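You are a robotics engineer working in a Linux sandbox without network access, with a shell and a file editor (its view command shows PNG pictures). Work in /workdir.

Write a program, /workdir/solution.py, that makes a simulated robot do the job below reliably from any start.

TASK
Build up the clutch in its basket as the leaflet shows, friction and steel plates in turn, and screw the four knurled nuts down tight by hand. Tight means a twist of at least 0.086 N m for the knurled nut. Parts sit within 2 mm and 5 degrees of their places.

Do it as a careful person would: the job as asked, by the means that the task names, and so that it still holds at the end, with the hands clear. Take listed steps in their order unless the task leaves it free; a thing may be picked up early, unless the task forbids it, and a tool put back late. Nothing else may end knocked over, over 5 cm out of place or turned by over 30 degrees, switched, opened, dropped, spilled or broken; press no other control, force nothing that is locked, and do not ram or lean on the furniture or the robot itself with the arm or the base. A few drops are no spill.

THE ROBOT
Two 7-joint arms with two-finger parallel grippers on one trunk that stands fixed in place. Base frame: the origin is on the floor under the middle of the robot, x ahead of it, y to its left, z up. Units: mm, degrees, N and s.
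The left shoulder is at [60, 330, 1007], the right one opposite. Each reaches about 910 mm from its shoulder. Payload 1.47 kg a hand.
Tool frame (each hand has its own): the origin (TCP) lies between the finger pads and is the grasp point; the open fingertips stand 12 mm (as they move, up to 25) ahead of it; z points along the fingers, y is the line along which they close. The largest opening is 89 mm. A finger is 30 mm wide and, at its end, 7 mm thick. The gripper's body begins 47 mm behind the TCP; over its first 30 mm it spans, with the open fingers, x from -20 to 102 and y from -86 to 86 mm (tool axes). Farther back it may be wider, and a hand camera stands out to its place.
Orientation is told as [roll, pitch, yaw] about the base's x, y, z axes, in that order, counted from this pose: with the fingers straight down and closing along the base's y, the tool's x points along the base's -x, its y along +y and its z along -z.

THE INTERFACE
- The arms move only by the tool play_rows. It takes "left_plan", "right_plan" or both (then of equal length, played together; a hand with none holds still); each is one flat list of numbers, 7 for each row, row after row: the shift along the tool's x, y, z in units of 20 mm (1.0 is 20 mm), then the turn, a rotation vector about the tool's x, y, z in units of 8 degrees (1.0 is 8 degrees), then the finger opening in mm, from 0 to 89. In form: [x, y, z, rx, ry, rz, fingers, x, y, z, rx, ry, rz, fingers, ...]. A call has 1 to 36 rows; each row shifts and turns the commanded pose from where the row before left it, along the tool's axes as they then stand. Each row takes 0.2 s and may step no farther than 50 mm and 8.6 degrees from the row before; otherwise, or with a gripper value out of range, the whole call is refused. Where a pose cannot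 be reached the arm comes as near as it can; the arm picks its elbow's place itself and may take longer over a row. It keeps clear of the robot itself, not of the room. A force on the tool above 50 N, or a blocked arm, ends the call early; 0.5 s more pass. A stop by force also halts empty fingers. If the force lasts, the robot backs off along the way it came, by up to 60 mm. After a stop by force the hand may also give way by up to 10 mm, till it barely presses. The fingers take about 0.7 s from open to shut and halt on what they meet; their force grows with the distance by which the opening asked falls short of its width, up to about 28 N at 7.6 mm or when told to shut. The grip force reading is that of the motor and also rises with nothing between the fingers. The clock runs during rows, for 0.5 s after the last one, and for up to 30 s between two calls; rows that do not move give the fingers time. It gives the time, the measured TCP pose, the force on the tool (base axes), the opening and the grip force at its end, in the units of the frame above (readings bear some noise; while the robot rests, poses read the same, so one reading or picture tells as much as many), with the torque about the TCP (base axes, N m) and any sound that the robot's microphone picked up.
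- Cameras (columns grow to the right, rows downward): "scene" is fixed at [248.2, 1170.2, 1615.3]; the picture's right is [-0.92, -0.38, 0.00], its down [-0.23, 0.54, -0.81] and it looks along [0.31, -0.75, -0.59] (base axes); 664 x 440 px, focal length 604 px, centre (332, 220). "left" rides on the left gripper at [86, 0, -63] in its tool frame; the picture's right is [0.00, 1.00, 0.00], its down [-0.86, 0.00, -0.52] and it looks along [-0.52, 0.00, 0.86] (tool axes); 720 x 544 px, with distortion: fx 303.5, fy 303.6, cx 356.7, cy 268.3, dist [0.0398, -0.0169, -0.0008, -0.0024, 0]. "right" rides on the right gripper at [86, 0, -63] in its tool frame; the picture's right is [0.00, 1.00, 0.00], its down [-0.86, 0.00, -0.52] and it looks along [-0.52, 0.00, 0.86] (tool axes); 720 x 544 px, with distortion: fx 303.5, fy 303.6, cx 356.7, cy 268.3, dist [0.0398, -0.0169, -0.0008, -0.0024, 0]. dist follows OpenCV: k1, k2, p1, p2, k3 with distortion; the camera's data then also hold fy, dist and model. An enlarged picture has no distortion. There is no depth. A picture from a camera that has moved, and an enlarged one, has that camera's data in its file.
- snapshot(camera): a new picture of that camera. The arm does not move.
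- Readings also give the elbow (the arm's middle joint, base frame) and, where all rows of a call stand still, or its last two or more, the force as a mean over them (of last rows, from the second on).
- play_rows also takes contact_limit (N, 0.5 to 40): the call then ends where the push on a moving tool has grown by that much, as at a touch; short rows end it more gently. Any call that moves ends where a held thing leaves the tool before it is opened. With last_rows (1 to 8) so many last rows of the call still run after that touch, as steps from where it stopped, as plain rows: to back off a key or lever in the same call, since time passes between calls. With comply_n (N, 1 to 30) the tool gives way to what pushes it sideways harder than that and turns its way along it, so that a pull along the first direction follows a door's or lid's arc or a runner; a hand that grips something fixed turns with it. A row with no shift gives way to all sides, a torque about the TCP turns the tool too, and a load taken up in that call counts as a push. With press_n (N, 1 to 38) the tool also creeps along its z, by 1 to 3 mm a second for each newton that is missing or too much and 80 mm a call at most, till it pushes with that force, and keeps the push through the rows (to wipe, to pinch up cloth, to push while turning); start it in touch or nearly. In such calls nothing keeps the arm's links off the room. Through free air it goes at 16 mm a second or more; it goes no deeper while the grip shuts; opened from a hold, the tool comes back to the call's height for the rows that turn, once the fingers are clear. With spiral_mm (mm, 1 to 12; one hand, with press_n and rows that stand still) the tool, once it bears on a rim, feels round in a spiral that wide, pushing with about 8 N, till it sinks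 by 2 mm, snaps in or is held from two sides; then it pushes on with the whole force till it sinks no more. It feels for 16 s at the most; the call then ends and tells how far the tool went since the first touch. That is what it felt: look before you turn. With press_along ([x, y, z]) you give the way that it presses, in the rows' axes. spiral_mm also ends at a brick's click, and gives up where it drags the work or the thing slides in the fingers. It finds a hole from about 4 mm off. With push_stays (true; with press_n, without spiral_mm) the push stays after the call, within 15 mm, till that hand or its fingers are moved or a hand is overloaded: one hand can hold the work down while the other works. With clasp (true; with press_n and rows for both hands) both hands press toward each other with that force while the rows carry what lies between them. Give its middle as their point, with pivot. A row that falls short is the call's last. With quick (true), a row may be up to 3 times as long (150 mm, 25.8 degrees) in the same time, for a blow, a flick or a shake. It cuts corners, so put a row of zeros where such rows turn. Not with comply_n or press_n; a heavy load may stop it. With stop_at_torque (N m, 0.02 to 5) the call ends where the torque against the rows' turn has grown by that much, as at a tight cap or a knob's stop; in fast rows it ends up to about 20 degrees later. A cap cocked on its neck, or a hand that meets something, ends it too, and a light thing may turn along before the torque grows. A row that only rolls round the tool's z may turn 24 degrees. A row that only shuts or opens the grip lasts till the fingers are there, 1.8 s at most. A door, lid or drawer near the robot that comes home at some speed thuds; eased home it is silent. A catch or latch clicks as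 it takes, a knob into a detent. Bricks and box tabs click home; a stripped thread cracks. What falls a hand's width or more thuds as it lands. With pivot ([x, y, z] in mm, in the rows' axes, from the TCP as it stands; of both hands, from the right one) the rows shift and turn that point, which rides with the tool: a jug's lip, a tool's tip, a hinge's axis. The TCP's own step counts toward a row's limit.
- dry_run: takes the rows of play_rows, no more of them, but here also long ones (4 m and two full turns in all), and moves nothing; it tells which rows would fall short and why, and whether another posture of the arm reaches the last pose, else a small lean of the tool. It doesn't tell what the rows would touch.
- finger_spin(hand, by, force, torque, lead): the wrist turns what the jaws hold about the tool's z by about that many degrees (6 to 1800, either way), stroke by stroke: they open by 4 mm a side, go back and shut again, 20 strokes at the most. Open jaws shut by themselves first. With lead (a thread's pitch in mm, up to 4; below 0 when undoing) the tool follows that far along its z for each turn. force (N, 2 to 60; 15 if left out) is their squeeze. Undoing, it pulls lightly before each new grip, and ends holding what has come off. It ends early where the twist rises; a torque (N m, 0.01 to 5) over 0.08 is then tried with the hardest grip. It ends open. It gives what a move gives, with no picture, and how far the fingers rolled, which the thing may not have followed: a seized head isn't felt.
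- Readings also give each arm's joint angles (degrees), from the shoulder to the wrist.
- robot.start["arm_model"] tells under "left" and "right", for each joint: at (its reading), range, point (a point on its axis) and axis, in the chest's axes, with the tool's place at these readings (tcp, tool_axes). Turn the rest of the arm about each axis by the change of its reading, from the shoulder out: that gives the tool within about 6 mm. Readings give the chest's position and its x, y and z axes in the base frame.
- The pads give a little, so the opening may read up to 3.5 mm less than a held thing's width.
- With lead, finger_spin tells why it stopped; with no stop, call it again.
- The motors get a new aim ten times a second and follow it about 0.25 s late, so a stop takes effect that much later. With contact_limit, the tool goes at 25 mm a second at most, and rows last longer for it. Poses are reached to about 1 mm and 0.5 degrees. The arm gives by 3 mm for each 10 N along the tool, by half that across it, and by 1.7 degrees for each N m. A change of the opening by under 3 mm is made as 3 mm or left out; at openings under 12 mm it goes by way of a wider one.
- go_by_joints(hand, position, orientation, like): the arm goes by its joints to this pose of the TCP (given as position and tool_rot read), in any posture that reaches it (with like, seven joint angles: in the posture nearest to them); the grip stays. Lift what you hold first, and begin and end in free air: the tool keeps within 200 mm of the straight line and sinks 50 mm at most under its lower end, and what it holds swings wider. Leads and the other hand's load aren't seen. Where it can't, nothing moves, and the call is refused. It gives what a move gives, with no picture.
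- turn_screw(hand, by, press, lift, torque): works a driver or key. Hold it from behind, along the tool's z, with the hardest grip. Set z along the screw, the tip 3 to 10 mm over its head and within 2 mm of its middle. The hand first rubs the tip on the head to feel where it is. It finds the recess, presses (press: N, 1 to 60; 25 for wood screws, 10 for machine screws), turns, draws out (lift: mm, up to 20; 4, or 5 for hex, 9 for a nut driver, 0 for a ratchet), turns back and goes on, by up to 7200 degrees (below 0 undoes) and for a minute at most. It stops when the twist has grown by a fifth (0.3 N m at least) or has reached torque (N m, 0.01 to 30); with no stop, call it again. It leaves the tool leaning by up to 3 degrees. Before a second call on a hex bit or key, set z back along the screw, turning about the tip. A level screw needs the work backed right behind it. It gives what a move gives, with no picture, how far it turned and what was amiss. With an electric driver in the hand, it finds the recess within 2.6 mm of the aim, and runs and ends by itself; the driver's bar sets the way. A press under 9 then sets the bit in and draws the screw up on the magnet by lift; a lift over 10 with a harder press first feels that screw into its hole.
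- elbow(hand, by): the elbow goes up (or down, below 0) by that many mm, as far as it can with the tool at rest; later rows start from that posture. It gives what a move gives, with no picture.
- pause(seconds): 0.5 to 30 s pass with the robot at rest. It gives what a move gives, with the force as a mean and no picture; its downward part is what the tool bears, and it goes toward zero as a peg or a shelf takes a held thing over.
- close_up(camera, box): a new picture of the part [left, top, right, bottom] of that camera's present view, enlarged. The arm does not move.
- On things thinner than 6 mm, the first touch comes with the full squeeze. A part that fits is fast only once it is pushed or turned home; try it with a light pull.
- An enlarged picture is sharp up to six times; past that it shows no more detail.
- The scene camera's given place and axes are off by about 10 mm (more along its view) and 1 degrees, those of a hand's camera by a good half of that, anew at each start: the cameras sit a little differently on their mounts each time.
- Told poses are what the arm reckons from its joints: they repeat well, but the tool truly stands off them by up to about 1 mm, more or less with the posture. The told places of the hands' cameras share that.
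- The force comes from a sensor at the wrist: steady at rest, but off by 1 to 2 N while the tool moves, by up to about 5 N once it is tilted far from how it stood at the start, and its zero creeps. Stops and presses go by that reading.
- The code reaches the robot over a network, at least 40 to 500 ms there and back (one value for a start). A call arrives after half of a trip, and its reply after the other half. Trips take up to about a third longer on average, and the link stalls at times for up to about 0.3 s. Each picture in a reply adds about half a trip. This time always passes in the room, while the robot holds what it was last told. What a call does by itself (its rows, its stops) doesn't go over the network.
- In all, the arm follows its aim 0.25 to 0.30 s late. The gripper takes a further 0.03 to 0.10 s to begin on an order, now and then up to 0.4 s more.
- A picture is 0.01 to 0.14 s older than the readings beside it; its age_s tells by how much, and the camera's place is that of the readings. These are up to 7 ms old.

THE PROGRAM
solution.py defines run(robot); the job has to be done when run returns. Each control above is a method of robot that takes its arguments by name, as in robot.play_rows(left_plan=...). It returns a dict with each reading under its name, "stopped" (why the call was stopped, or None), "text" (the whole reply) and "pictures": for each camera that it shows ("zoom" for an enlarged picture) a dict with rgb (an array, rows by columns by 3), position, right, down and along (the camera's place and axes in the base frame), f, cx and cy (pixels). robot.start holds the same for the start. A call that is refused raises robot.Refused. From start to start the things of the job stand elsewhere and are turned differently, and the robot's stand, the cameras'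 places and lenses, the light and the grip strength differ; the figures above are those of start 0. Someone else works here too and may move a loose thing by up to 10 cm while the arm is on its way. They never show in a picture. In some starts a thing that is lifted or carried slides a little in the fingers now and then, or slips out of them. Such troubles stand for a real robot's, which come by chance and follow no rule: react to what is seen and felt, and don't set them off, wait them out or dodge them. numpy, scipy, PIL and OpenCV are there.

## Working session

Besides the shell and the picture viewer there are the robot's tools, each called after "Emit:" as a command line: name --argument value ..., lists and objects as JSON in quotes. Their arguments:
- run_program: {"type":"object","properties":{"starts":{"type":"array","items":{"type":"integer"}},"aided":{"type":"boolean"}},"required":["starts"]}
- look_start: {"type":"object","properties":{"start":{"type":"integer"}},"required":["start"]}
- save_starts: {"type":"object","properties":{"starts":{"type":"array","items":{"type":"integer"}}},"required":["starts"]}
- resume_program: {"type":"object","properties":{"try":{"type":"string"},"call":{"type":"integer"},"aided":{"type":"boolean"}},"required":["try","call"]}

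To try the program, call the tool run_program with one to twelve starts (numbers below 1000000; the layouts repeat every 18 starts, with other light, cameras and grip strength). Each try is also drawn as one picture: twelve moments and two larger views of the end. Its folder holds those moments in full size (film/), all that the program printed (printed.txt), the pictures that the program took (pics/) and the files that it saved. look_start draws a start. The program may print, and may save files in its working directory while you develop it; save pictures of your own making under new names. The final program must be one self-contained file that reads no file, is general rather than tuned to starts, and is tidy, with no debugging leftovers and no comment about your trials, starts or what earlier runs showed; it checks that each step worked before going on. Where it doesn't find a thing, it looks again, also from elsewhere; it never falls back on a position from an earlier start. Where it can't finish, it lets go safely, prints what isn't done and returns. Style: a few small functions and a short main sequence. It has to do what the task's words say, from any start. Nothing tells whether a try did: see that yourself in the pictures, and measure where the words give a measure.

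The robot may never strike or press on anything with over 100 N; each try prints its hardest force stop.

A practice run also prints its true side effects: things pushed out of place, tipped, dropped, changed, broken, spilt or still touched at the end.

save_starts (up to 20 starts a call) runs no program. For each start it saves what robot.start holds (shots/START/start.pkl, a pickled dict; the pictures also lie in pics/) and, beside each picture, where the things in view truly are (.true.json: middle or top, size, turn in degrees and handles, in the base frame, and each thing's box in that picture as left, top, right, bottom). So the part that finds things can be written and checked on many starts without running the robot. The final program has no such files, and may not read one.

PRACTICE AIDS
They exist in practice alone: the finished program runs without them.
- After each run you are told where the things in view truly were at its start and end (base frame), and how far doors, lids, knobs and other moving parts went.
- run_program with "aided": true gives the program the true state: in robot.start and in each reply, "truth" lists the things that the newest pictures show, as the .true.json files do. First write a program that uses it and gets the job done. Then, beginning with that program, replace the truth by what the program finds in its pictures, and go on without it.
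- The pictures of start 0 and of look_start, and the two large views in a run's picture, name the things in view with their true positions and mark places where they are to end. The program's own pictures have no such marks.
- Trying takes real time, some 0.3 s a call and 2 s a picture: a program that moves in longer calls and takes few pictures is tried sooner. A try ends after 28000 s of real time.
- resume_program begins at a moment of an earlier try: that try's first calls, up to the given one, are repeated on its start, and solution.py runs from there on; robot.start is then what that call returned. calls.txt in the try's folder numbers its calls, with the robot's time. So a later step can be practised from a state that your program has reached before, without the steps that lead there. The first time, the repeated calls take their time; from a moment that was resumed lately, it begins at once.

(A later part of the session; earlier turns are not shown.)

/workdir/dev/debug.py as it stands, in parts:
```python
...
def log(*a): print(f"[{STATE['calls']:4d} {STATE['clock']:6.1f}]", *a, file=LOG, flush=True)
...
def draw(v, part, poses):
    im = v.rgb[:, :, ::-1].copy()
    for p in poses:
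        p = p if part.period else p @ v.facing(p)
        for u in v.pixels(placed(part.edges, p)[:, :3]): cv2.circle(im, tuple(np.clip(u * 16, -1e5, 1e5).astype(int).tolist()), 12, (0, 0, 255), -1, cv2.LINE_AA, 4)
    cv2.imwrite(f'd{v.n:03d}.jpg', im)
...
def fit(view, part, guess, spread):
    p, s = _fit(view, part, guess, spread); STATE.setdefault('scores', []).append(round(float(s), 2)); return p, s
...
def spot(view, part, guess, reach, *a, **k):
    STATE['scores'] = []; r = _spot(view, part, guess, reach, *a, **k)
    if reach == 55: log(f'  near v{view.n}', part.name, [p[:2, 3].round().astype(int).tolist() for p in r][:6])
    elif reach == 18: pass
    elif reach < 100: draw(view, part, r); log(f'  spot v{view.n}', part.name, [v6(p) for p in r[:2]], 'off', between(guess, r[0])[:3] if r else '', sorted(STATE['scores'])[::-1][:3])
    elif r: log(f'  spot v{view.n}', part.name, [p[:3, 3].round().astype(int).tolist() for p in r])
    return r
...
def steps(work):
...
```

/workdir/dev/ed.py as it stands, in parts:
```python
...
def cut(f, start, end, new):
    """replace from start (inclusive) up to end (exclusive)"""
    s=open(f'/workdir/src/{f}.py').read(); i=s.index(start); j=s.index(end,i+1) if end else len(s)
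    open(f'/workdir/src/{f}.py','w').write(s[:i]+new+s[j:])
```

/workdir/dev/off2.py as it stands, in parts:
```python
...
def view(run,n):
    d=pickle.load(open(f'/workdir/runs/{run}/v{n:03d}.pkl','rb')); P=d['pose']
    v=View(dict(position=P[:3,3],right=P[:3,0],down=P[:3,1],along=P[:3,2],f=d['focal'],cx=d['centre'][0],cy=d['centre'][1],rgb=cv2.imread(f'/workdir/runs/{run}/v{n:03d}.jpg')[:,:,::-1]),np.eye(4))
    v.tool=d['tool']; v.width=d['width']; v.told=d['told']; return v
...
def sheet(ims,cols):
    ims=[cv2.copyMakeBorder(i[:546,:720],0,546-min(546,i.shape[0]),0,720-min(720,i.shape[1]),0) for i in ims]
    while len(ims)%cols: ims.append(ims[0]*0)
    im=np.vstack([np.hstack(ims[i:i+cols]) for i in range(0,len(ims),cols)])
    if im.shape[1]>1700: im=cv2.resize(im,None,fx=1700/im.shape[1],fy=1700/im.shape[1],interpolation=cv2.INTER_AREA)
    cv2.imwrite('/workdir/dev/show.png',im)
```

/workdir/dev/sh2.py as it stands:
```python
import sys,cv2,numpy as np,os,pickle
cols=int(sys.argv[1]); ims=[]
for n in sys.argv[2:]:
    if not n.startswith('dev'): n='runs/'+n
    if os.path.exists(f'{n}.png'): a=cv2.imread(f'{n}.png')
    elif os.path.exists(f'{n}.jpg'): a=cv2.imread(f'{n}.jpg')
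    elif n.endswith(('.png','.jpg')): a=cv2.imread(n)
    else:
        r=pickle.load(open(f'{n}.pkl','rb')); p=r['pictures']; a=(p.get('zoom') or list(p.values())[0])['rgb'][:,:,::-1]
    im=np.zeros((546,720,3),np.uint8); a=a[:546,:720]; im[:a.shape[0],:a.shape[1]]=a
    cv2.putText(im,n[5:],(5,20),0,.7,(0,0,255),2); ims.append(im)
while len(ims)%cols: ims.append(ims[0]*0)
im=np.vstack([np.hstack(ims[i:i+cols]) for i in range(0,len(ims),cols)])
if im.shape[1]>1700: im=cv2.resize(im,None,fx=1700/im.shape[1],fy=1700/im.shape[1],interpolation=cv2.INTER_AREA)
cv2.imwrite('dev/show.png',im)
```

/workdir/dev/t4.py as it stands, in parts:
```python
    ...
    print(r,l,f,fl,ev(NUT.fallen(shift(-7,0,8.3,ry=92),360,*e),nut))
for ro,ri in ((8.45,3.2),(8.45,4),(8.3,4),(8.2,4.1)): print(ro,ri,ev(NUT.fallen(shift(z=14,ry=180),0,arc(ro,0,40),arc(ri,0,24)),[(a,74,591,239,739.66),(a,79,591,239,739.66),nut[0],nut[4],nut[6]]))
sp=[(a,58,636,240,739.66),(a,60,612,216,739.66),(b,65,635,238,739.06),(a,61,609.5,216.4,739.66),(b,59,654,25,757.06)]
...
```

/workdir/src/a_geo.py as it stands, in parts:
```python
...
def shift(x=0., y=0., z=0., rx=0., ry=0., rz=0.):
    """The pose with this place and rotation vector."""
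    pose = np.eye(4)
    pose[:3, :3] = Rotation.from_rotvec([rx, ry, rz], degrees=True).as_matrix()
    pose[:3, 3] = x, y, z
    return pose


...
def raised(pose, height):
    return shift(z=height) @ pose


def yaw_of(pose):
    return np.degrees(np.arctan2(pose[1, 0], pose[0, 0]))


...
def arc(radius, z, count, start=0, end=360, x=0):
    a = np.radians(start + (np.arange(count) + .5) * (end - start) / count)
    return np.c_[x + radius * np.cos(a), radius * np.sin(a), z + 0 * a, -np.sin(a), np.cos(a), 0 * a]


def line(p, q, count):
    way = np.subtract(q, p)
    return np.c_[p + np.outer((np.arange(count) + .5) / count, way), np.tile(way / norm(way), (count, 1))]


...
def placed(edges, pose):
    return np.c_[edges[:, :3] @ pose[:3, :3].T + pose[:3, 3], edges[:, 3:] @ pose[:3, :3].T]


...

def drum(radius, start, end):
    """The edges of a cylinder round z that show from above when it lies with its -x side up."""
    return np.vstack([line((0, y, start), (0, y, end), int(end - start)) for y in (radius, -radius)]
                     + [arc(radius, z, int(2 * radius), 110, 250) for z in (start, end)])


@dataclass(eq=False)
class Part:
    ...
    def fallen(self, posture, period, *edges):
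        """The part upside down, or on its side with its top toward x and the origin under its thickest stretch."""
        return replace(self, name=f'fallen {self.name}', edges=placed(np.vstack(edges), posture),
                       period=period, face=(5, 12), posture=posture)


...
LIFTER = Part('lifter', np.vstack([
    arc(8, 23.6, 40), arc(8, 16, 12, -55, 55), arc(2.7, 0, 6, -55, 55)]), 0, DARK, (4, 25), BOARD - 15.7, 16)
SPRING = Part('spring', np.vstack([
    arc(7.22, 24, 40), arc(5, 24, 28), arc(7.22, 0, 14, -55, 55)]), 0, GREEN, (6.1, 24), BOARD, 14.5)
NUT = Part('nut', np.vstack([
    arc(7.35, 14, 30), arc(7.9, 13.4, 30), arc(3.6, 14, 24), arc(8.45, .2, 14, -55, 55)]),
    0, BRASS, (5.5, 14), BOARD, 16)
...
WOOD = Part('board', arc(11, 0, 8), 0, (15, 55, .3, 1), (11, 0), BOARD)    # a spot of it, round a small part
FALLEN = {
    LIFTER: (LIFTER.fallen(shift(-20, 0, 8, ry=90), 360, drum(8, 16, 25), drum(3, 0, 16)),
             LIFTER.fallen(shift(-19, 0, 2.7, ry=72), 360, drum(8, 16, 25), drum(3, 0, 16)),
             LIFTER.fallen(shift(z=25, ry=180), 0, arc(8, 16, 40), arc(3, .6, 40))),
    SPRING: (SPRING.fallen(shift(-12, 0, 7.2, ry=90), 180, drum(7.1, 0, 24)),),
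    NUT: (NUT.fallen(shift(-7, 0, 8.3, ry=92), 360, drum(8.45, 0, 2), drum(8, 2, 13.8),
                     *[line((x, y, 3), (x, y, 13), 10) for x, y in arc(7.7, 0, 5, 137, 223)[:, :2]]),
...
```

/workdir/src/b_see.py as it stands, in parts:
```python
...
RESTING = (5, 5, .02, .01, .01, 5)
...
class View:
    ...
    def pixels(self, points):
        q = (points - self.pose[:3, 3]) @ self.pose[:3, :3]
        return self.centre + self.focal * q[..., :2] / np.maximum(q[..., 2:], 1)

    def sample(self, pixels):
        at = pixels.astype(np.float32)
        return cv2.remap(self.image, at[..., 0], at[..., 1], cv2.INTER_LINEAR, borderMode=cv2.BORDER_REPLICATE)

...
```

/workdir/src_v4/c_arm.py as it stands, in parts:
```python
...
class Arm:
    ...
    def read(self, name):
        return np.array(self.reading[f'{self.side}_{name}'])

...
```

View /workdir/dev/show.png

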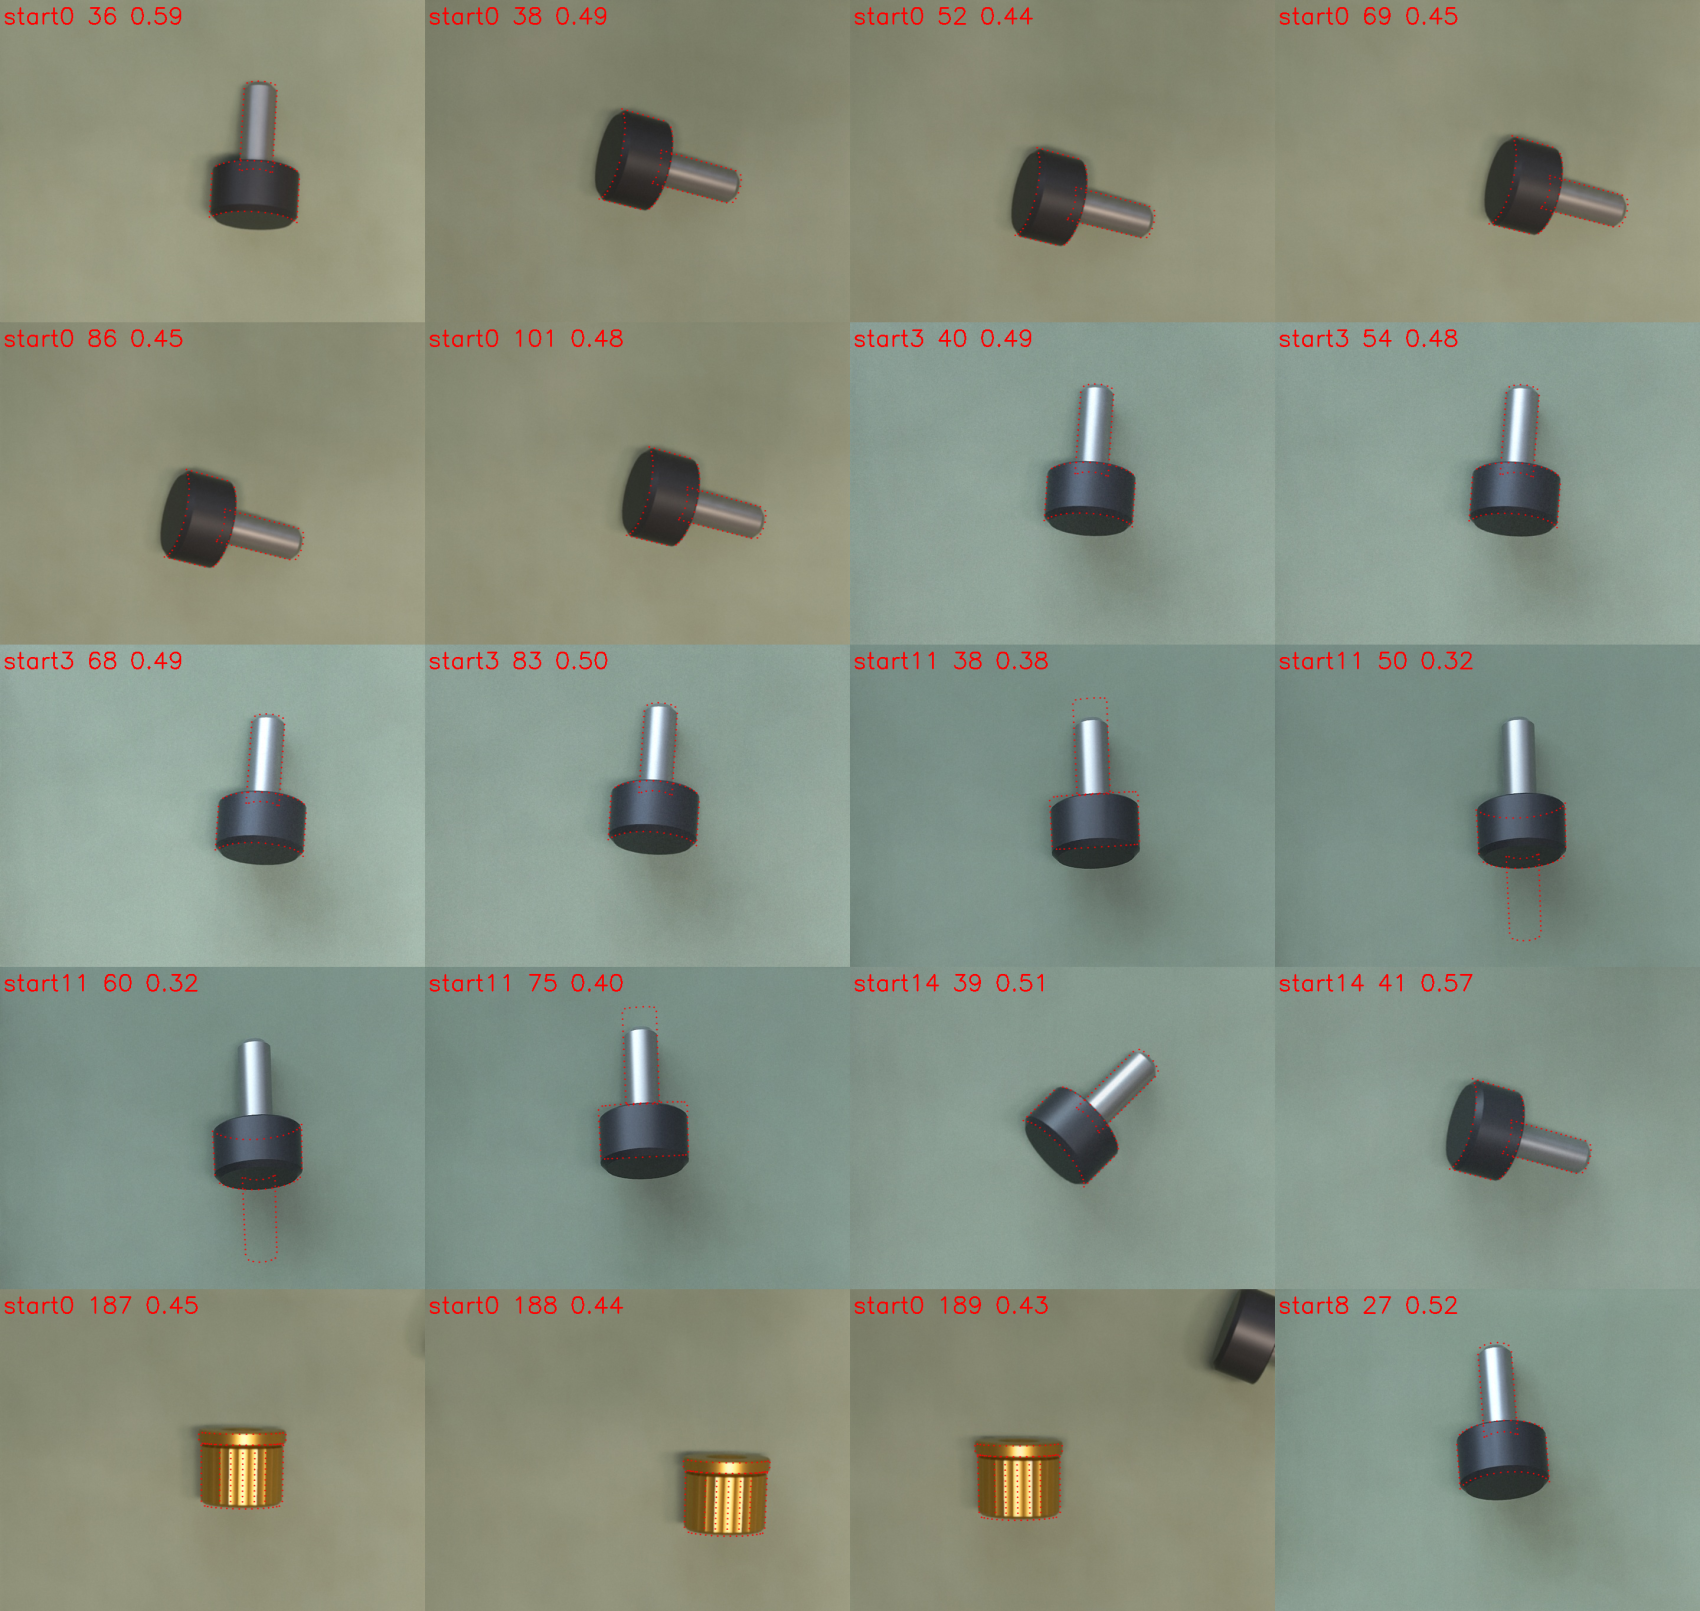

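```bash
cd /workdir; cat > dev/t7.py <<'E'
exec(open('/workdir/dev/t6.py').read().split("if __name__")[0])
def sides(r,a,b): return np.vstack([line((0,y,a),(0,y,b),int(b-a)) for y in (r,-r)])
def lif(p):
    return LIFTER.fallen(shift(-19,0,p['h'],ry=p['ry']),360,sides(p['R'],16.3,23.6),arc(p['R'],p['z0'],16,110,250),arc(p['rt'],p['zt'],16,-70,70),sides(p['r'],1,13.5),arc(p['re'],p['ze'],4,120,240))
def nut(p):
    return NUT.fallen(shift(-7,0,8.3,ry=p['ry']),360,drum(p['Rf'],p['z0'],p['z1']),sides(p['R'],3,13),arc(p['rt'],p['zt'],16,110,250))
def opt(make,p,cs,steps):
    poses=[]
    for run,n,part,v,g in cs:
        m=make(p); c=[fit(v,m,q@shift(rz=f),RESTING) for q in spot(v,m,g,18,RESTING,0.)[:2] for f in (0,180)]
        poses.append(max(c,key=lambda r:r[1])[0])
    def sc(p): 
        m=make(p); return np.array([fit(c[3],m,q,RESTING)[1] for c,q in zip(cs,poses)])
    best=sc(p); print(best)
    for it in range(3):
        for k,d in steps.items():
            for s in (1,-1):
                while True:
                    q={**p,k:round(p[k]+s*d,2)}; r=sc(q)
                    if r.mean()>best.mean()+.002: p,best=q,r
                    else: break
    print(p,best); return p,poses
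L=[c for c in cases if c[2] is LIFTER and not (c[0]=='033_start8' and c[1] in (35,37,39))][::2]
p,ps=opt(lif,dict(h=2.7,ry=72,R=8,z0=16,rt=7.3,zt=25,r=2.75,re=2.3,ze=0),L,dict(ry=1.5,R=.1,z0=.2,rt=.2,zt=.2,r=.1,ze=.2))
ims=[draw(c[3],lif(p),[fit(c[3],lif(p),q,RESTING)[0]])[100:500,150:620] for c,q in zip(L,ps)][:3]
N=[c for c in cases if c[2] is NUT]
p,ps=opt(nut,dict(ry=92,Rf=8.45,z0=0,z1=2,R=8,rt=7.5,zt=13.8),N,dict(ry=1,Rf=.1,z0=.2,z1=.2,R=.1,rt=.2,zt=.2))
ims+=[draw(c[3],nut(p),[fit(c[3],nut(p),q,RESTING)[0]])[100:500,220:690] for c,q in zip(N,ps)]
sheet([cv2.resize(i,None,fx=1.5,fy=1.36) for i in ims],3)
E
time python3 dev/t7.py
```

```text
[0.52 0.48 0.49 0.66 0.61 0.58 0.61 0.55 0.53]
{'h': 2.7, 'ry': 72.0, 'R': 8, 'z0': 16, 'rt': 6.7, 'zt': 25, 'r': 2.75, 're': 2.3, 'ze': 0} [0.68 0.71 0.75 0.77 0.79 0.77 0.75 0.78 0.75]
[0.67 0.64 0.63]
{'ry': 95, 'Rf': 8.45, 'z0': -0.2, 'z1': 2.8, 'R': 8, 'rt': 7.9, 'zt': 13.8} [0.91 0.91 0.91]
real	0m12.869s
user	0m12.818s
sys	0m0.223s
```

View /workdir/dev/show.png

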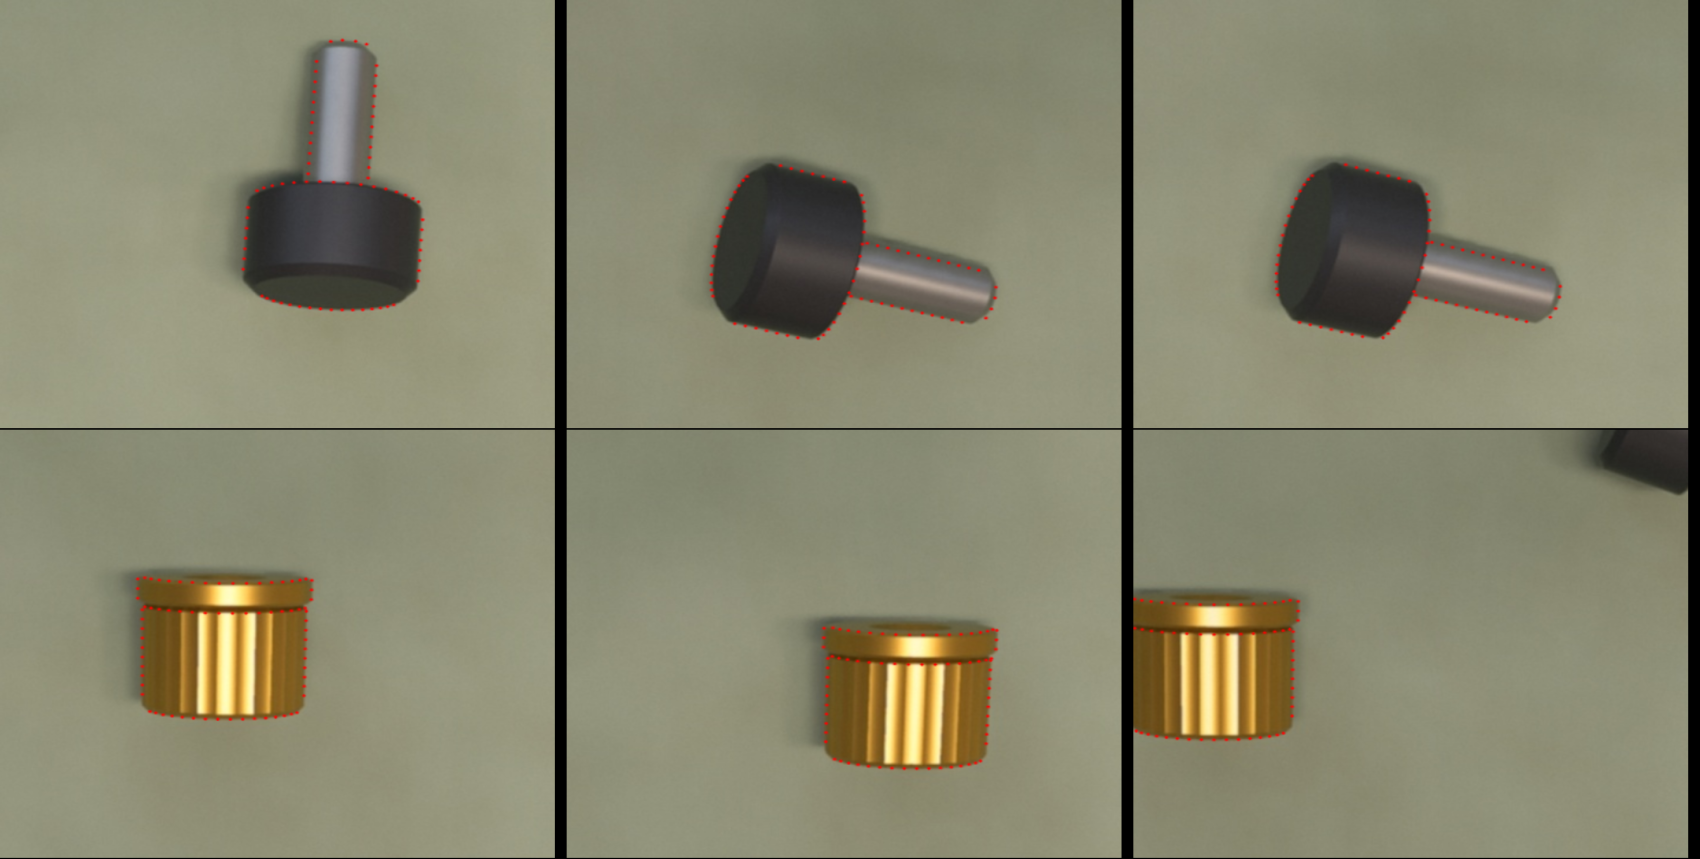

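```bash
cd /workdir; python3 - <<'E'
exec(open('/workdir/dev/ed.py').read())
cut('a_geo','def drum(','@dataclass','''def sides(radius, start, end):
    """The outline of a cylinder round z that lies with its -x side up."""
    return np.vstack([line((0, y, start), (0, y, end), int(end - start)) for y in (radius, -radius)])


def drum(radius, start, end):
    """Its outline and the upper halves of its ends."""
    return np.vstack([sides(radius, start, end)] + [arc(radius, z, int(2 * radius), 110, 250) for z in (start, end)])


''')
cut('a_geo','FALLEN = {','    SPRING: (SPRING.fallen','''FALLEN = {
    LIFTER: (LIFTER.fallen(shift(-20, 0, 8, ry=90), 360, drum(8, 16, 24), sides(2.75, 1, 15)),
             LIFTER.fallen(shift(-19, 0, 2.7, ry=72), 360, sides(8, 16.3, 23.6), sides(2.75, 1, 13.5),
                           arc(8, 16, 16, 110, 250), arc(6.7, 25, 16, -70, 70), arc(2.3, 0, 4, 120, 240)),
             LIFTER.fallen(shift(z=25, ry=180), 0, arc(8, 16, 40), arc(3, .6, 40))),
''')
cut('a_geo','    NUT: (NUT.fallen(','          NUT.fallen(shift(z=14','''    NUT: (NUT.fallen(shift(-7, 0, 8.3, ry=94), 360, drum(8.45, -.1, 2.8), sides(8, 3, 13), arc(7.9, 13.8, 16, 110, 250)),
''')
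E
cat dev/ed.py; cat dev/t4.py; python3 dev/t6.py; python3 dev/t4.py
```

```text
def sub(f, a, b):
    s=open(f'/workdir/src/{f}.py').read(); assert s.count(a)==1,(f,s.count(a),a); open(f'/workdir/src/{f}.py','w').write(s.replace(a,b))
def cut(f, start, end, new):
    """replace from start (inclusive) up to end (exclusive)"""
    s=open(f'/workdir/src/{f}.py').read(); i=s.index(start); j=s.index(end,i+1) if end else len(s)
    open(f'/workdir/src/{f}.py','w').write(s[:i]+new+s[j:])
exec(open('/workdir/dev/off2.py').read())
def ev(m,cases):
    out=[]
    for run,n,x,y,z in cases:
        v=V.setdefault((run,n),None) or view(run,n); V[run,n]=v
        p=spot(v,m,shift(x,y,z),18,RESTING,0.)
        if not p: out.append(None); continue
        r=sorted([fit(v,m,p[0]@shift(rz=f),RESTING) for f in (0,180)],key=lambda r:-r[1]); out.append((int(100*r[0][1]),int(100*r[1][1]),int(yaw_of(r[0][0]))))
    return out
V={}
a,b,c='032_start0','032_start3','032_start14'
nut=[(b,79,605.9,257.1,739.06),(b,81,605.4,205.1,739.06),(b,85,604.5,206,739.06),(b,87,604.7,205.7,739.06),(b,73,605.8,103.2,757.06),(a,79,608,258,739.66),(a,67,607.5,121.2,757.66)]
for r,l,f,fl in ((7.8,14,2,0),(7.9,13.7,2,0),(7.9,13.7,2.1,3),(8,13.8,2,3),(8,13.8,2,5),(7.9,13.8,2.3,5)):
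    e=[drum(8.45,0,f),drum(r,f,l)]+[line((-7.7*np.cos(t),7.7*np.sin(t),3),(-7.7*np.cos(t),7.7*np.sin(t),13),10) for t in np.linspace(-.6,.6,fl)]
    print(r,l,f,fl,ev(NUT.fallen(shift(-7,0,8.3,ry=92),360,*e),nut))
for ro,ri in ((8.45,3.2),(8.45,4),(8.3,4),(8.2,4.1)): print(ro,ri,ev(NUT.fallen(shift(z=14,ry=180),0,arc(ro,0,40),arc(ri,0,24)),[(a,74,591,239,739.66),(a,79,591,239,739.66),nut[0],nut[4],nut[6]]))
sp=[(a,58,636,240,739.66),(a,60,612,216,739.66),(b,65,635,238,739.06),(a,61,609.5,216.4,739.66),(b,59,654,25,757.06)]
for e in ([drum(7.2,0,24)],[drum(7.1,0,24)],[drum(7.2,0,1.2),drum(7.2,22.8,24),drum(7.1,0,24)]): print(ev(SPRING.fallen(shift(-12,0,7.2,ry=90),180,*e),sp))
li=[(b,36,593,262,739.06),(b,39,602,206,739.06),(c,33,591.6,260.5,739.5),(c,36,630.7,211,739.5),(a,31,600,260,739.66),(a,79,600,260,739.66),(b,25,651.8,64,757)]
for r,t in ((2.7,24),(2.85,24),(2.85,25),(3,25)):
  for post in (shift(-20,0,8,ry=90),shift(-19,0,2.7,ry=72)): print(r,t,ev(LIFTER.fallen(post,360,drum(8,16,t),drum(r,0,16)),li))
033_start0 36 [604. 268.] [[27, 23], [68, 40], [15, 15]] False
033_start0 38 [612. 217.] [[34, 20], [67, 44], [22, 22]] False
033_start0 52 [618. 214.] [[33, 20], [70, 41], [26, 26]] False
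033_start0 69 [617. 223.] [[34, 19], [70, 39], [16, 16]] False
033_start0 86 [618. 214.] [[34, 21], [73, 43], [26, 26]] False
033_start0 101 [615. 221.] [[34, 19], [71, 40], [23, 23]] False
033_start3 40 [603. 265.] [[38, 26], [76, 43], [16, 16]] False
033_start3 54 [603. 265.] [[38, 26], [78, 53], [15, 15]] False
033_start3 68 [604. 269.] [[40, 26], [79, 39], [17, 17]] False
033_start3 83 [602. 263.] [[22, 25], [77, 54], [15, 15]] False
033_start11 38 [602. 265.] [[38, 24], [77, 58], [17, 17]] False
033_start11 50 [602. 265.] [[39, 24], [77, 56], [16, 16]] False
033_start11 60 [602. 267.] [[39, 26], [75, 55], [16, 16]] False
033_start11 75 [600. 260.] [[26, 24], [78, 50], [13, 13]] False
033_start14 39 [604. 264.] [[36, 24], [78, 43], [14, 14]] False
033_start14 41 [631. 212.] [[37, 22], [75, 47], [20, 20]] False
033_start0 187 [609. 258.] [[90, 44], [27, 27]] False
033_start0 188 [614. 270.] [[89, 49], [25, 25]] False
033_start0 189 [611. 244.] [[90, 45], [29, 29]] False
033_start8 27 [602. 260.] [[26, 24], [74, 43], [17, 17]] False
033_start8 35 [596. 262.] [[15, 6], [16, 18], [90, 90]] False
033_start8 37 [609. 216.] [[14, 6], [15, 5], [75, 75]] False
033_start8 39 [599. 248.] [[], [0, 0], []] False
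033_start8 41 [610. 216.] [[36, 25], [77, 23], [20, 20]] False
7.8 14 2 0 [(49, 33, 139), (61, 54, 167), (62, 55, 167), (54, 53, 165), (48, 16, 3), (60, 20, 46), (38, 17, 2)]
7.9 13.7 2 0 [(67, 36, 139), (44, 40, 170), (62, 56, 167), (51, 49, -15), (49, 16, -86), (60, 22, 46), (40, 16, 2)]
7.9 13.7 2.1 3 [(67, 38, 139), (44, 29, -102), (42, 28, -102), (43, 27, -105), (38, 13, -86), (36, 20, -132), (30, 11, 2)]
8 13.8 2 3 [(63, 32, 140), (54, 30, -102), (55, 28, -102), (52, 28, -105), (36, 14, 3), (38, 19, -133), (31, 11, 2)]
8 13.8 2 5 [(62, 36, 140), (54, 30, -102), (57, 34, -102), (58, 30, -105), (32, 10, 3), (32, 17, -133), (26, 10, 2)]
7.9 13.8 2.3 5 [(56, 36, 139), (36, 31, -102), (43, 33, -102), (42, 30, 72), (29, 9, 3), (20, 11, 136), (17, 14, -3)]
8.45 3.2 [(61, 61, 0), (60, 60, 0), (21, 21, 0), (42, 42, 0), (36, 36, 0)]
8.45 4 [(75, 75, 0), (78, 78, 0), (29, 29, 0), (32, 32, 0), (29, 29, 0)]
8.3 4 [(90, 90, 0), (96, 96, 0), (29, 29, 0), (36, 36, 0), (39, 39, 0)]
8.2 4.1 [(100, 100, 0), (100, 100, 0), (24, 24, 0), (37, 37, 0), (40, 40, 0)]
[(56, 56, -2), (58, 58, -104), (41, 41, -153), (15, 15, -115), (10, 10, 3)]
[(59, 59, -2), (67, 66, 75), (43, 43, 26), (14, 14, -106), None]
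[(62, 62, -2), (69, 67, -104), (44, 44, -153), (15, 15, -96), (13, 13, -96)]
2.7 24 [(60, 44, 176), (58, 49, 75), (56, 39, -152), (62, 48, 73), (35, 20, 137), (35, 28, -43), (13, 11, -3)]
2.7 24 [(22, 7, -177), (37, 11, 77), (30, 21, -151), (27, 9, 77), (52, 23, 136), (36, 10, 135), (11, 10, -173)]
2.85 24 [(68, 44, 177), (72, 49, 76), (57, 38, -152), (68, 48, 73), (34, 18, 137), (35, 28, -43), (13, 12, -179)]
2.85 24 [(23, 10, -176), (39, 11, 74), (34, 9, -153), (27, 9, 76), (55, 23, 137), (23, 12, -45), (10, 10, 5)]
2.85 25 [(72, 49, 177), (72, 53, 75), (63, 43, -152), (74, 55, 73), (42, 17, 137), (58, 39, 136), (13, 9, 31)]
2.85 25 [(40, 23, 175), (41, 23, 74), (35, 18, -153), (24, 10, 76), (57, 23, 137), (23, 13, -46), (13, 11, -171)]
3 25 [(77, 48, 177), (85, 33, 75), (75, 42, -152), (79, 55, 74), (45, 18, 137), (58, 38, 136), (13, 10, 7)]
3 25 [(40, 11, 176), (53, 20, 75), (45, 17, -152), (40, 20, 73), (59, 22, 137), (23, 13, 143), (12, 12, 1)]
```

```bash
cd /workdir; cat > dev/t8.py <<'E'
exec(open('/workdir/dev/off2.py').read())
import sys
def col(v,pose,r,z):
    ring=v.pixels(placed(arc(r,z,60),pose)[None,:,:3]); rgb=np.median((v.sample(ring)[0]/16)**2,axis=0)
    return rgb
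for f in sorted(sum([glob.glob(f'runs/{a}*/log.txt') for a in sys.argv[1:]],[])):
    run=f.split('/')[1]; s=open(f).read()
    for n,x,y,z in re.findall(r'spot v(\d+) lifter \[array\(\[ *(\S+) *, *(\S+) *, *(\S+) *,',s)+re.findall(r"posture (\d+) \('lifter', False, array\(\[ *(\S+) *, *(\S+) *, *(\S+) *,",s):
        v=view(run,int(n)); g=shift(float(x),float(y),float(z)); p,sc=fit(v,LIFTER,g,RESTING)
        rgb=col(v,p,4,25); hsv=cv2.cvtColor(rgb[None,None]/255,cv2.COLOR_RGB2HSV)[0,0]
        others=[int(100*fit(v,m,raised(p,dz),RESTING)[1]) for m,dz in ((SPRING,15.7),(NUT,15.7))]
        print(run,n,p[:3,3].round(),int(sc*100),others,rgb.round(),hsv.round(2),'med',np.median(v.rgb[...,1]), 'r6',col(v,p,6,25).round())
E
python3 dev/t8.py 031 033 029_start1
```

```text
029_start13 63 [593.  90. 742.] 87 [24, 32] [119. 122. 131.] [224.59   0.09   0.51] med 148.0 r6 [118. 121. 130.]
029_start13 66 [786. 162. 782.] 81 [32, 24] [101. 104. 111.] [222.     0.09   0.43] med 154.0 r6 [101. 104. 111.]
029_start14 60 [587.  76. 742.] 81 [28, 35] [138. 140. 152.] [230.06   0.09   0.6 ] med 169.0 r6 [137. 140. 151.]
029_start14 63 [786. 157. 782.] 37 [25, 19] [131. 134. 138.] [214.65   0.05   0.54] med 154.0 r6 [199. 201. 205.]
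029_start15 59 [608.  79. 742.] 86 [19, 33] [92. 96. 98.] [204.78   0.07   0.39] med 141.0 r6 [91. 95. 98.]
029_start15 62 [785. 159. 782.] 67 [16, 25] [79. 83. 86.] [204.6    0.08   0.34] med 123.0 r6 [80. 84. 87.]
029_start17 60 [613.  78. 742.] 68 [40, 30] [135. 141. 142.] [186.34   0.05   0.56] med 164.0 r6 [134. 140. 141.]
029_start17 63 [786. 159. 781.] 67 [55, 20] [110. 115. 118.] [201.12   0.07   0.46] med 164.0 r6 [110. 116. 119.]
029_start18 60 [652.  82. 742.] 79 [26, 35] [ 95.  99. 100.] [192.97   0.05   0.39] med 122.0 r6 [94. 97. 99.]
029_start18 63 [785. 159. 781.] 67 [47, 26] [81. 84. 86.] [202.33   0.06   0.34] med 126.0 r6 [81. 84. 87.]
029_start19 61 [638.  80. 742.] 84 [22, 34] [105. 102. 101.] [19.11  0.04  0.41] med 144.0 r6 [105. 101. 101.]
029_start19 64 [785. 159. 781.] 68 [20, 25] [78. 76. 76.] [350.86   0.02   0.3 ] med 116.0 r6 [78. 76. 77.]
031_start28 59 [626.  77. 742.] 89 [28, 26] [129. 128. 125.] [44.79  0.04  0.51] med 158.0 r6 [128. 127. 124.]
031_start28 62 [786. 160. 781.] 81 [28, 29] [106. 105. 103.] [41.87  0.02  0.42] med 148.0 r6 [106. 105. 104.]
031_start29 60 [635.  76. 741.] 70 [32, 34] [111. 118. 136.] [223.2    0.18   0.53] med 142.0 r6 [111. 118. 135.]
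031_start29 63 [785. 161. 781.] 63 [45, 23] [ 91.  97. 111.] [221.89   0.18   0.43] med 138.0 r6 [ 90.  97. 111.]
031_start30 59 [593.  80. 741.] 68 [34, 28] [ 99. 103. 113.] [221.8    0.13   0.44] med 153.0 r6 [ 98. 102. 113.]
031_start30 62 [784. 160. 781.] 69 [52, 22] [74. 78. 86.] [220.93   0.15   0.34] med 117.0 r6 [74. 78. 87.]
031_start31 64 [592.  87. 742.] 68 [32, 33] [103. 108. 112.] [206.5    0.08   0.44] med 139.0 r6 [102. 107. 111.]
031_start31 67 [784. 159. 782.] 69 [49, 27] [81. 85. 90.] [209.14   0.1    0.35] med 129.0 r6 [81. 85. 90.]
031_start33 59 [609.  80. 742.] 72 [39, 29] [114. 110. 109.] [12.    0.04  0.45] med 142.0 r6 [113. 109. 108.]
031_start33 62 [785. 160. 782.] 66 [51, 24] [94. 92. 93.] [330.     0.02   0.37] med 133.0 r6 [94. 92. 94.]
031_start34 63 [614.  87. 743.] 87 [23, 16] [114. 113. 118.] [254.29   0.04   0.46] med 144.0 r6 [113. 112. 117.]
031_start34 66 [784. 159. 782.] 82 [29, 27] [ 96.  95. 100.] [251.72   0.05   0.39] med 136.0 r6 [ 95.  94. 100.]
031_start35 59 [613.  78. 742.] 68 [35, 27] [134. 133. 130.] [43.65  0.03  0.53] med 160.0 r6 [133. 132. 129.]
031_start35 62 [786. 160. 781.] 68 [49, 23] [104. 104. 102.] [52.11  0.02  0.41] med 148.0 r6 [104. 104. 102.]
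031_start36 59 [652.  82. 742.] 89 [30, 27] [153. 155. 157.] [211.94   0.02   0.61] med 180.0 r6 [152. 154. 156.]
031_start36 62 [785. 159. 781.] 80 [21, 28] [114. 117. 119.] [200.31   0.04   0.46] med 160.0 r6 [114. 116. 118.]
031_start37 59 [638.  82. 742.] 89 [25, 33] [129. 127. 129.] [304.93   0.02   0.51] med 160.0 r6 [129. 127. 129.]
031_start38 60 [607.  71. 742.] 70 [41, 30] [120. 118. 121.] [278.12   0.03   0.47] med 157.0 r6 [118. 116. 120.]
031_start38 63 [786. 160. 781.] 67 [48, 29] [94. 93. 98.] [252.03   0.05   0.38] med 138.0 r6 [94. 93. 98.]
031_start39 59 [651.  65. 742.] 70 [41, 29] [133. 137. 145.] [219.95   0.08   0.57] med 165.0 r6 [132. 136. 145.]
031_start39 63 [652.  65. 742.] 71 [39, 31] [136. 140. 149.] [221.28   0.09   0.58] med 171.0 r6 [136. 140. 149.]
031_start39 67 [653.  64. 742.] 68 [42, 28] [141. 145. 154.] [221.54   0.08   0.61] med 177.0 r6 [140. 144. 153.]
031_start39 70 [784. 160. 780.] 67 [54, 24] [110. 115. 123.] [219.14   0.1    0.48] med 166.0 r6 [110. 114. 123.]
033_start0 25 [652.  83. 742.] 89 [29, 21] [161. 147. 140.] [22.32  0.13  0.63] med 168.0 r6 [159. 146. 138.]
033_start0 162 [652. 122. 742.] 74 [42, 93] [254. 252. 217.] [57.07  0.15  1.  ] med 160.0 r6 [255. 255. 223.]
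033_start11 25 [634.  75. 742.] 82 [29, 30] [102. 104. 115.] [229.53   0.12   0.45] med 142.0 r6 [101. 103. 114.]
033_start11 79 [678.  74. 742.] 84 [58, 39] [80. 73. 48.] [47.04  0.39  0.31] med 137.0 r6 [ 94. 155. 113.]
033_start11 136 [677.  73. 742.] 85 [57, 40] [81. 73. 48.] [44.97  0.4   0.32] med 139.0 r6 [ 95. 156. 114.]
033_start14 25 [587.  77. 742.] 87 [31, 35] [144. 146. 158.] [228.45   0.09   0.62] med 175.0 r6 [143. 145. 157.]
033_start14 45 [588.  36. 765.] 68 [35, 29] [134. 138. 149.] [224.75   0.1    0.59] med 179.0 r6 [134. 138. 149.]
033_start3 25 [651.  64. 742.] 68 [35, 29] [132. 132. 141.] [238.4    0.06   0.55] med 163.0 r6 [133. 133. 141.]
033_start3 86 [650. 104. 742.] 56 [35, 83] [253. 253. 202.] [59.68  0.2   0.99] med 178.0 r6 [254. 254. 214.]
033_start5 25 [617.  71. 740.] 89 [26, 32] [ 91.  95. 102.] [220.11   0.11   0.4 ] med 160.0 r6 [ 90.  93. 102.]
033_start8 25 [620.  73. 742.] 86 [22, 33] [124. 125. 130.] [228.22   0.04   0.51] med 156.0 r6 [122. 123. 127.]
```

```bash
cd /workdir; cat > dev/t4.py <<'E'
exec(open('/workdir/dev/off2.py').read())
def ev(m,cases):
    out=[]
    for run,n,x,y,z in cases:
        v=V.setdefault((run,n),None) or view(run,n); V[run,n]=v
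        p=spot(v,m,shift(x,y,z),18,RESTING,0.)
        if not p: out.append(None); continue
        r=sorted([fit(v,m,p[0]@shift(rz=f),RESTING) for f in (0,180)],key=lambda r:-r[1]); 
        ring=v.pixels(placed(arc(*m.face,60),r[0][0])[None,:,:3]); rgb=np.median((v.sample(ring)[0]/16)**2,axis=0); hsv=cv2.cvtColor(rgb[None,None]/255,cv2.COLOR_RGB2HSV)[0,0]
        out.append((int(100*r[0][1]),int(100*r[1][1]),int(yaw_of(r[0][0])),'s%.2f'%hsv[1]))
    return out
V={}
a,b,c='032_start0','032_start3','032_start14'
nut=[(b,79,605.9,257.1,739.06),(b,81,605.4,205.1,739.06),(b,85,604.5,206,739.06),(b,87,604.7,205.7,739.06),('033_start0',187,609,258,739.6),(b,73,605.8,103.2,757.06),(a,79,608,258,739.66),(a,67,607.5,121.2,757.66)]
for ry,z0,z1,zt in ((94,-.1,2.8,13.8),(92,0,2.6,13.8),(93,0,2.5,13.8),(92,0,2.3,13.8),(92,0,2.8,14)):
    print(ry,z0,z1,zt,ev(NUT.fallen(shift(-7,0,8.3,ry=ry),360,drum(8.45,z0,z1),sides(8,3,13),arc(7.9,zt,16,110,250)),nut))
li=[(b,36,593,262,739.06),(b,39,602,206,739.06),(c,33,591.6,260.5,739.5),(c,36,630.7,211,739.5),(a,31,600,260,739.66),(a,79,600,260,739.66),('033_start11',38,602,265,739.5),('033_start0',38,612,217,739.5),(b,25,651.8,64,757)]
for m in FALLEN[LIFTER]+(LIFTER.fallen(shift(-20,0,8,ry=90),360,drum(8,16,25),drum(3,0,16)),LIFTER.fallen(shift(-20,0,8,ry=90),360,drum(8,16,25),sides(2.9,1,15)),LIFTER.fallen(shift(-20,0,8,ry=90),360,sides(8,16,24),arc(8,16,16,110,250),arc(6.7,25,14,110,250),sides(2.9,1,15))): print(ev(m,li))
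E
python3 dev/t4.py; python3 dev/sh2.py 4 032_start3/v079 032_start3/v081 032_start3/v085 032_start3/v087 032_start3/v036 032_start3/v039 032_start14/v033 032_start0/v079
```

```text
94 -0.1 2.8 13.8 [(90, 46, 140, 's0.62'), (50, 33, 168, 's0.67'), (57, 38, 167, 's0.64'), (50, 35, 166, 's0.67'), (90, 44, 179, 's0.74'), (27, 21, 92, 's0.15'), (34, 30, -132, 's0.18'), (32, 26, -87, 's0.11')]
92 0 2.6 13.8 [(75, 46, 139, 's0.62'), (44, 43, 169, 's0.65'), (46, 37, -15, 's0.66'), (47, 43, 167, 's0.66'), (81, 47, 178, 's0.74'), (38, 37, -177, 's0.39'), (49, 31, -133, 's0.18'), (28, 25, 85, 's0.11')]
93 0 2.5 13.8 [(77, 45, 139, 's0.63'), (40, 37, 167, 's0.67'), (49, 35, -14, 's0.63'), (42, 34, 166, 's0.67'), (83, 50, 178, 's0.74'), (19, 16, -87, 's0.42'), (43, 32, -133, 's0.18'), (33, 20, 2, 's0.53')]
92 0 2.3 13.8 [(73, 46, 140, 's0.62'), (57, 53, -12, 's0.65'), (62, 58, 168, 's0.63'), (57, 54, 165, 's0.67'), (74, 46, 179, 's0.75'), (36, 31, 3, 's0.39'), (32, 27, 46, 's0.16'), (26, 22, -176, 's0.11')]
92 0 2.8 14 [(79, 52, 140, 's0.62'), (45, 41, 168, 's0.65'), (70, 40, 77, 's0.62'), (39, 34, 164, 's0.66'), (63, 46, 178, 's0.74'), (24, 23, 3, 's0.13'), (40, 34, -133, 's0.18'), (30, 18, 2, 's0.53')]
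[(64, 52, 177, 's0.19'), (68, 53, 74, 's0.18'), (57, 46, -152, 's0.17'), (65, 50, 73, 's0.20'), (39, 22, 137, 's0.08'), (56, 40, 136, 's0.01'), (24, 23, 2, 's0.19'), (35, 19, 74, 's0.02'), (15, 14, 176, 's0.06')]
[(42, 25, 175, 's0.13'), (39, 25, 76, 's0.20'), (43, 25, -153, 's0.15'), (28, 23, 76, 's0.18'), (73, 26, 136, 's0.14'), (27, 12, -45, 's0.18'), (77, 56, -178, 's0.19'), (71, 45, 74, 's0.10'), (17, 17, 0, 's0.06')]
[(23, 23, 0, 's0.10'), (14, 14, 0, 's0.02'), (19, 19, 0, 's0.09'), (14, 14, 0, 's0.08'), (18, 18, 0, 's0.17'), (18, 18, 0, 's0.14'), (16, 16, 0, 's0.20'), (22, 22, 0, 's0.18'), (50, 50, 0, 's0.06')]
[(77, 48, 177, 's0.20'), (85, 33, 75, 's0.23'), (75, 42, -152, 's0.16'), (79, 55, 74, 's0.19'), (45, 18, 137, 's0.03'), (58, 38, 136, 's0.04'), (23, 22, 2, 's0.24'), (43, 16, 75, 's0.02'), (13, 10, 7, 's0.06')]
[(75, 57, 177, 's0.20'), (87, 58, 75, 's0.22'), (80, 51, -152, 's0.16'), (78, 58, 74, 's0.19'), (45, 19, 137, 's0.06'), (64, 46, 136, 's0.05'), (23, 19, -172, 's0.23'), (45, 16, 75, 's0.02'), (13, 10, 0, 's0.06')]
[(79, 55, 177, 's0.19'), (83, 56, 75, 's0.20'), (87, 36, -152, 's0.16'), (82, 56, 74, 's0.19'), (45, 20, 137, 's0.06'), (66, 41, 136, 's0.05'), (27, 22, 2, 's0.22'), (47, 17, 75, 's0.02'), (16, 15, -178, 's0.06')]
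```

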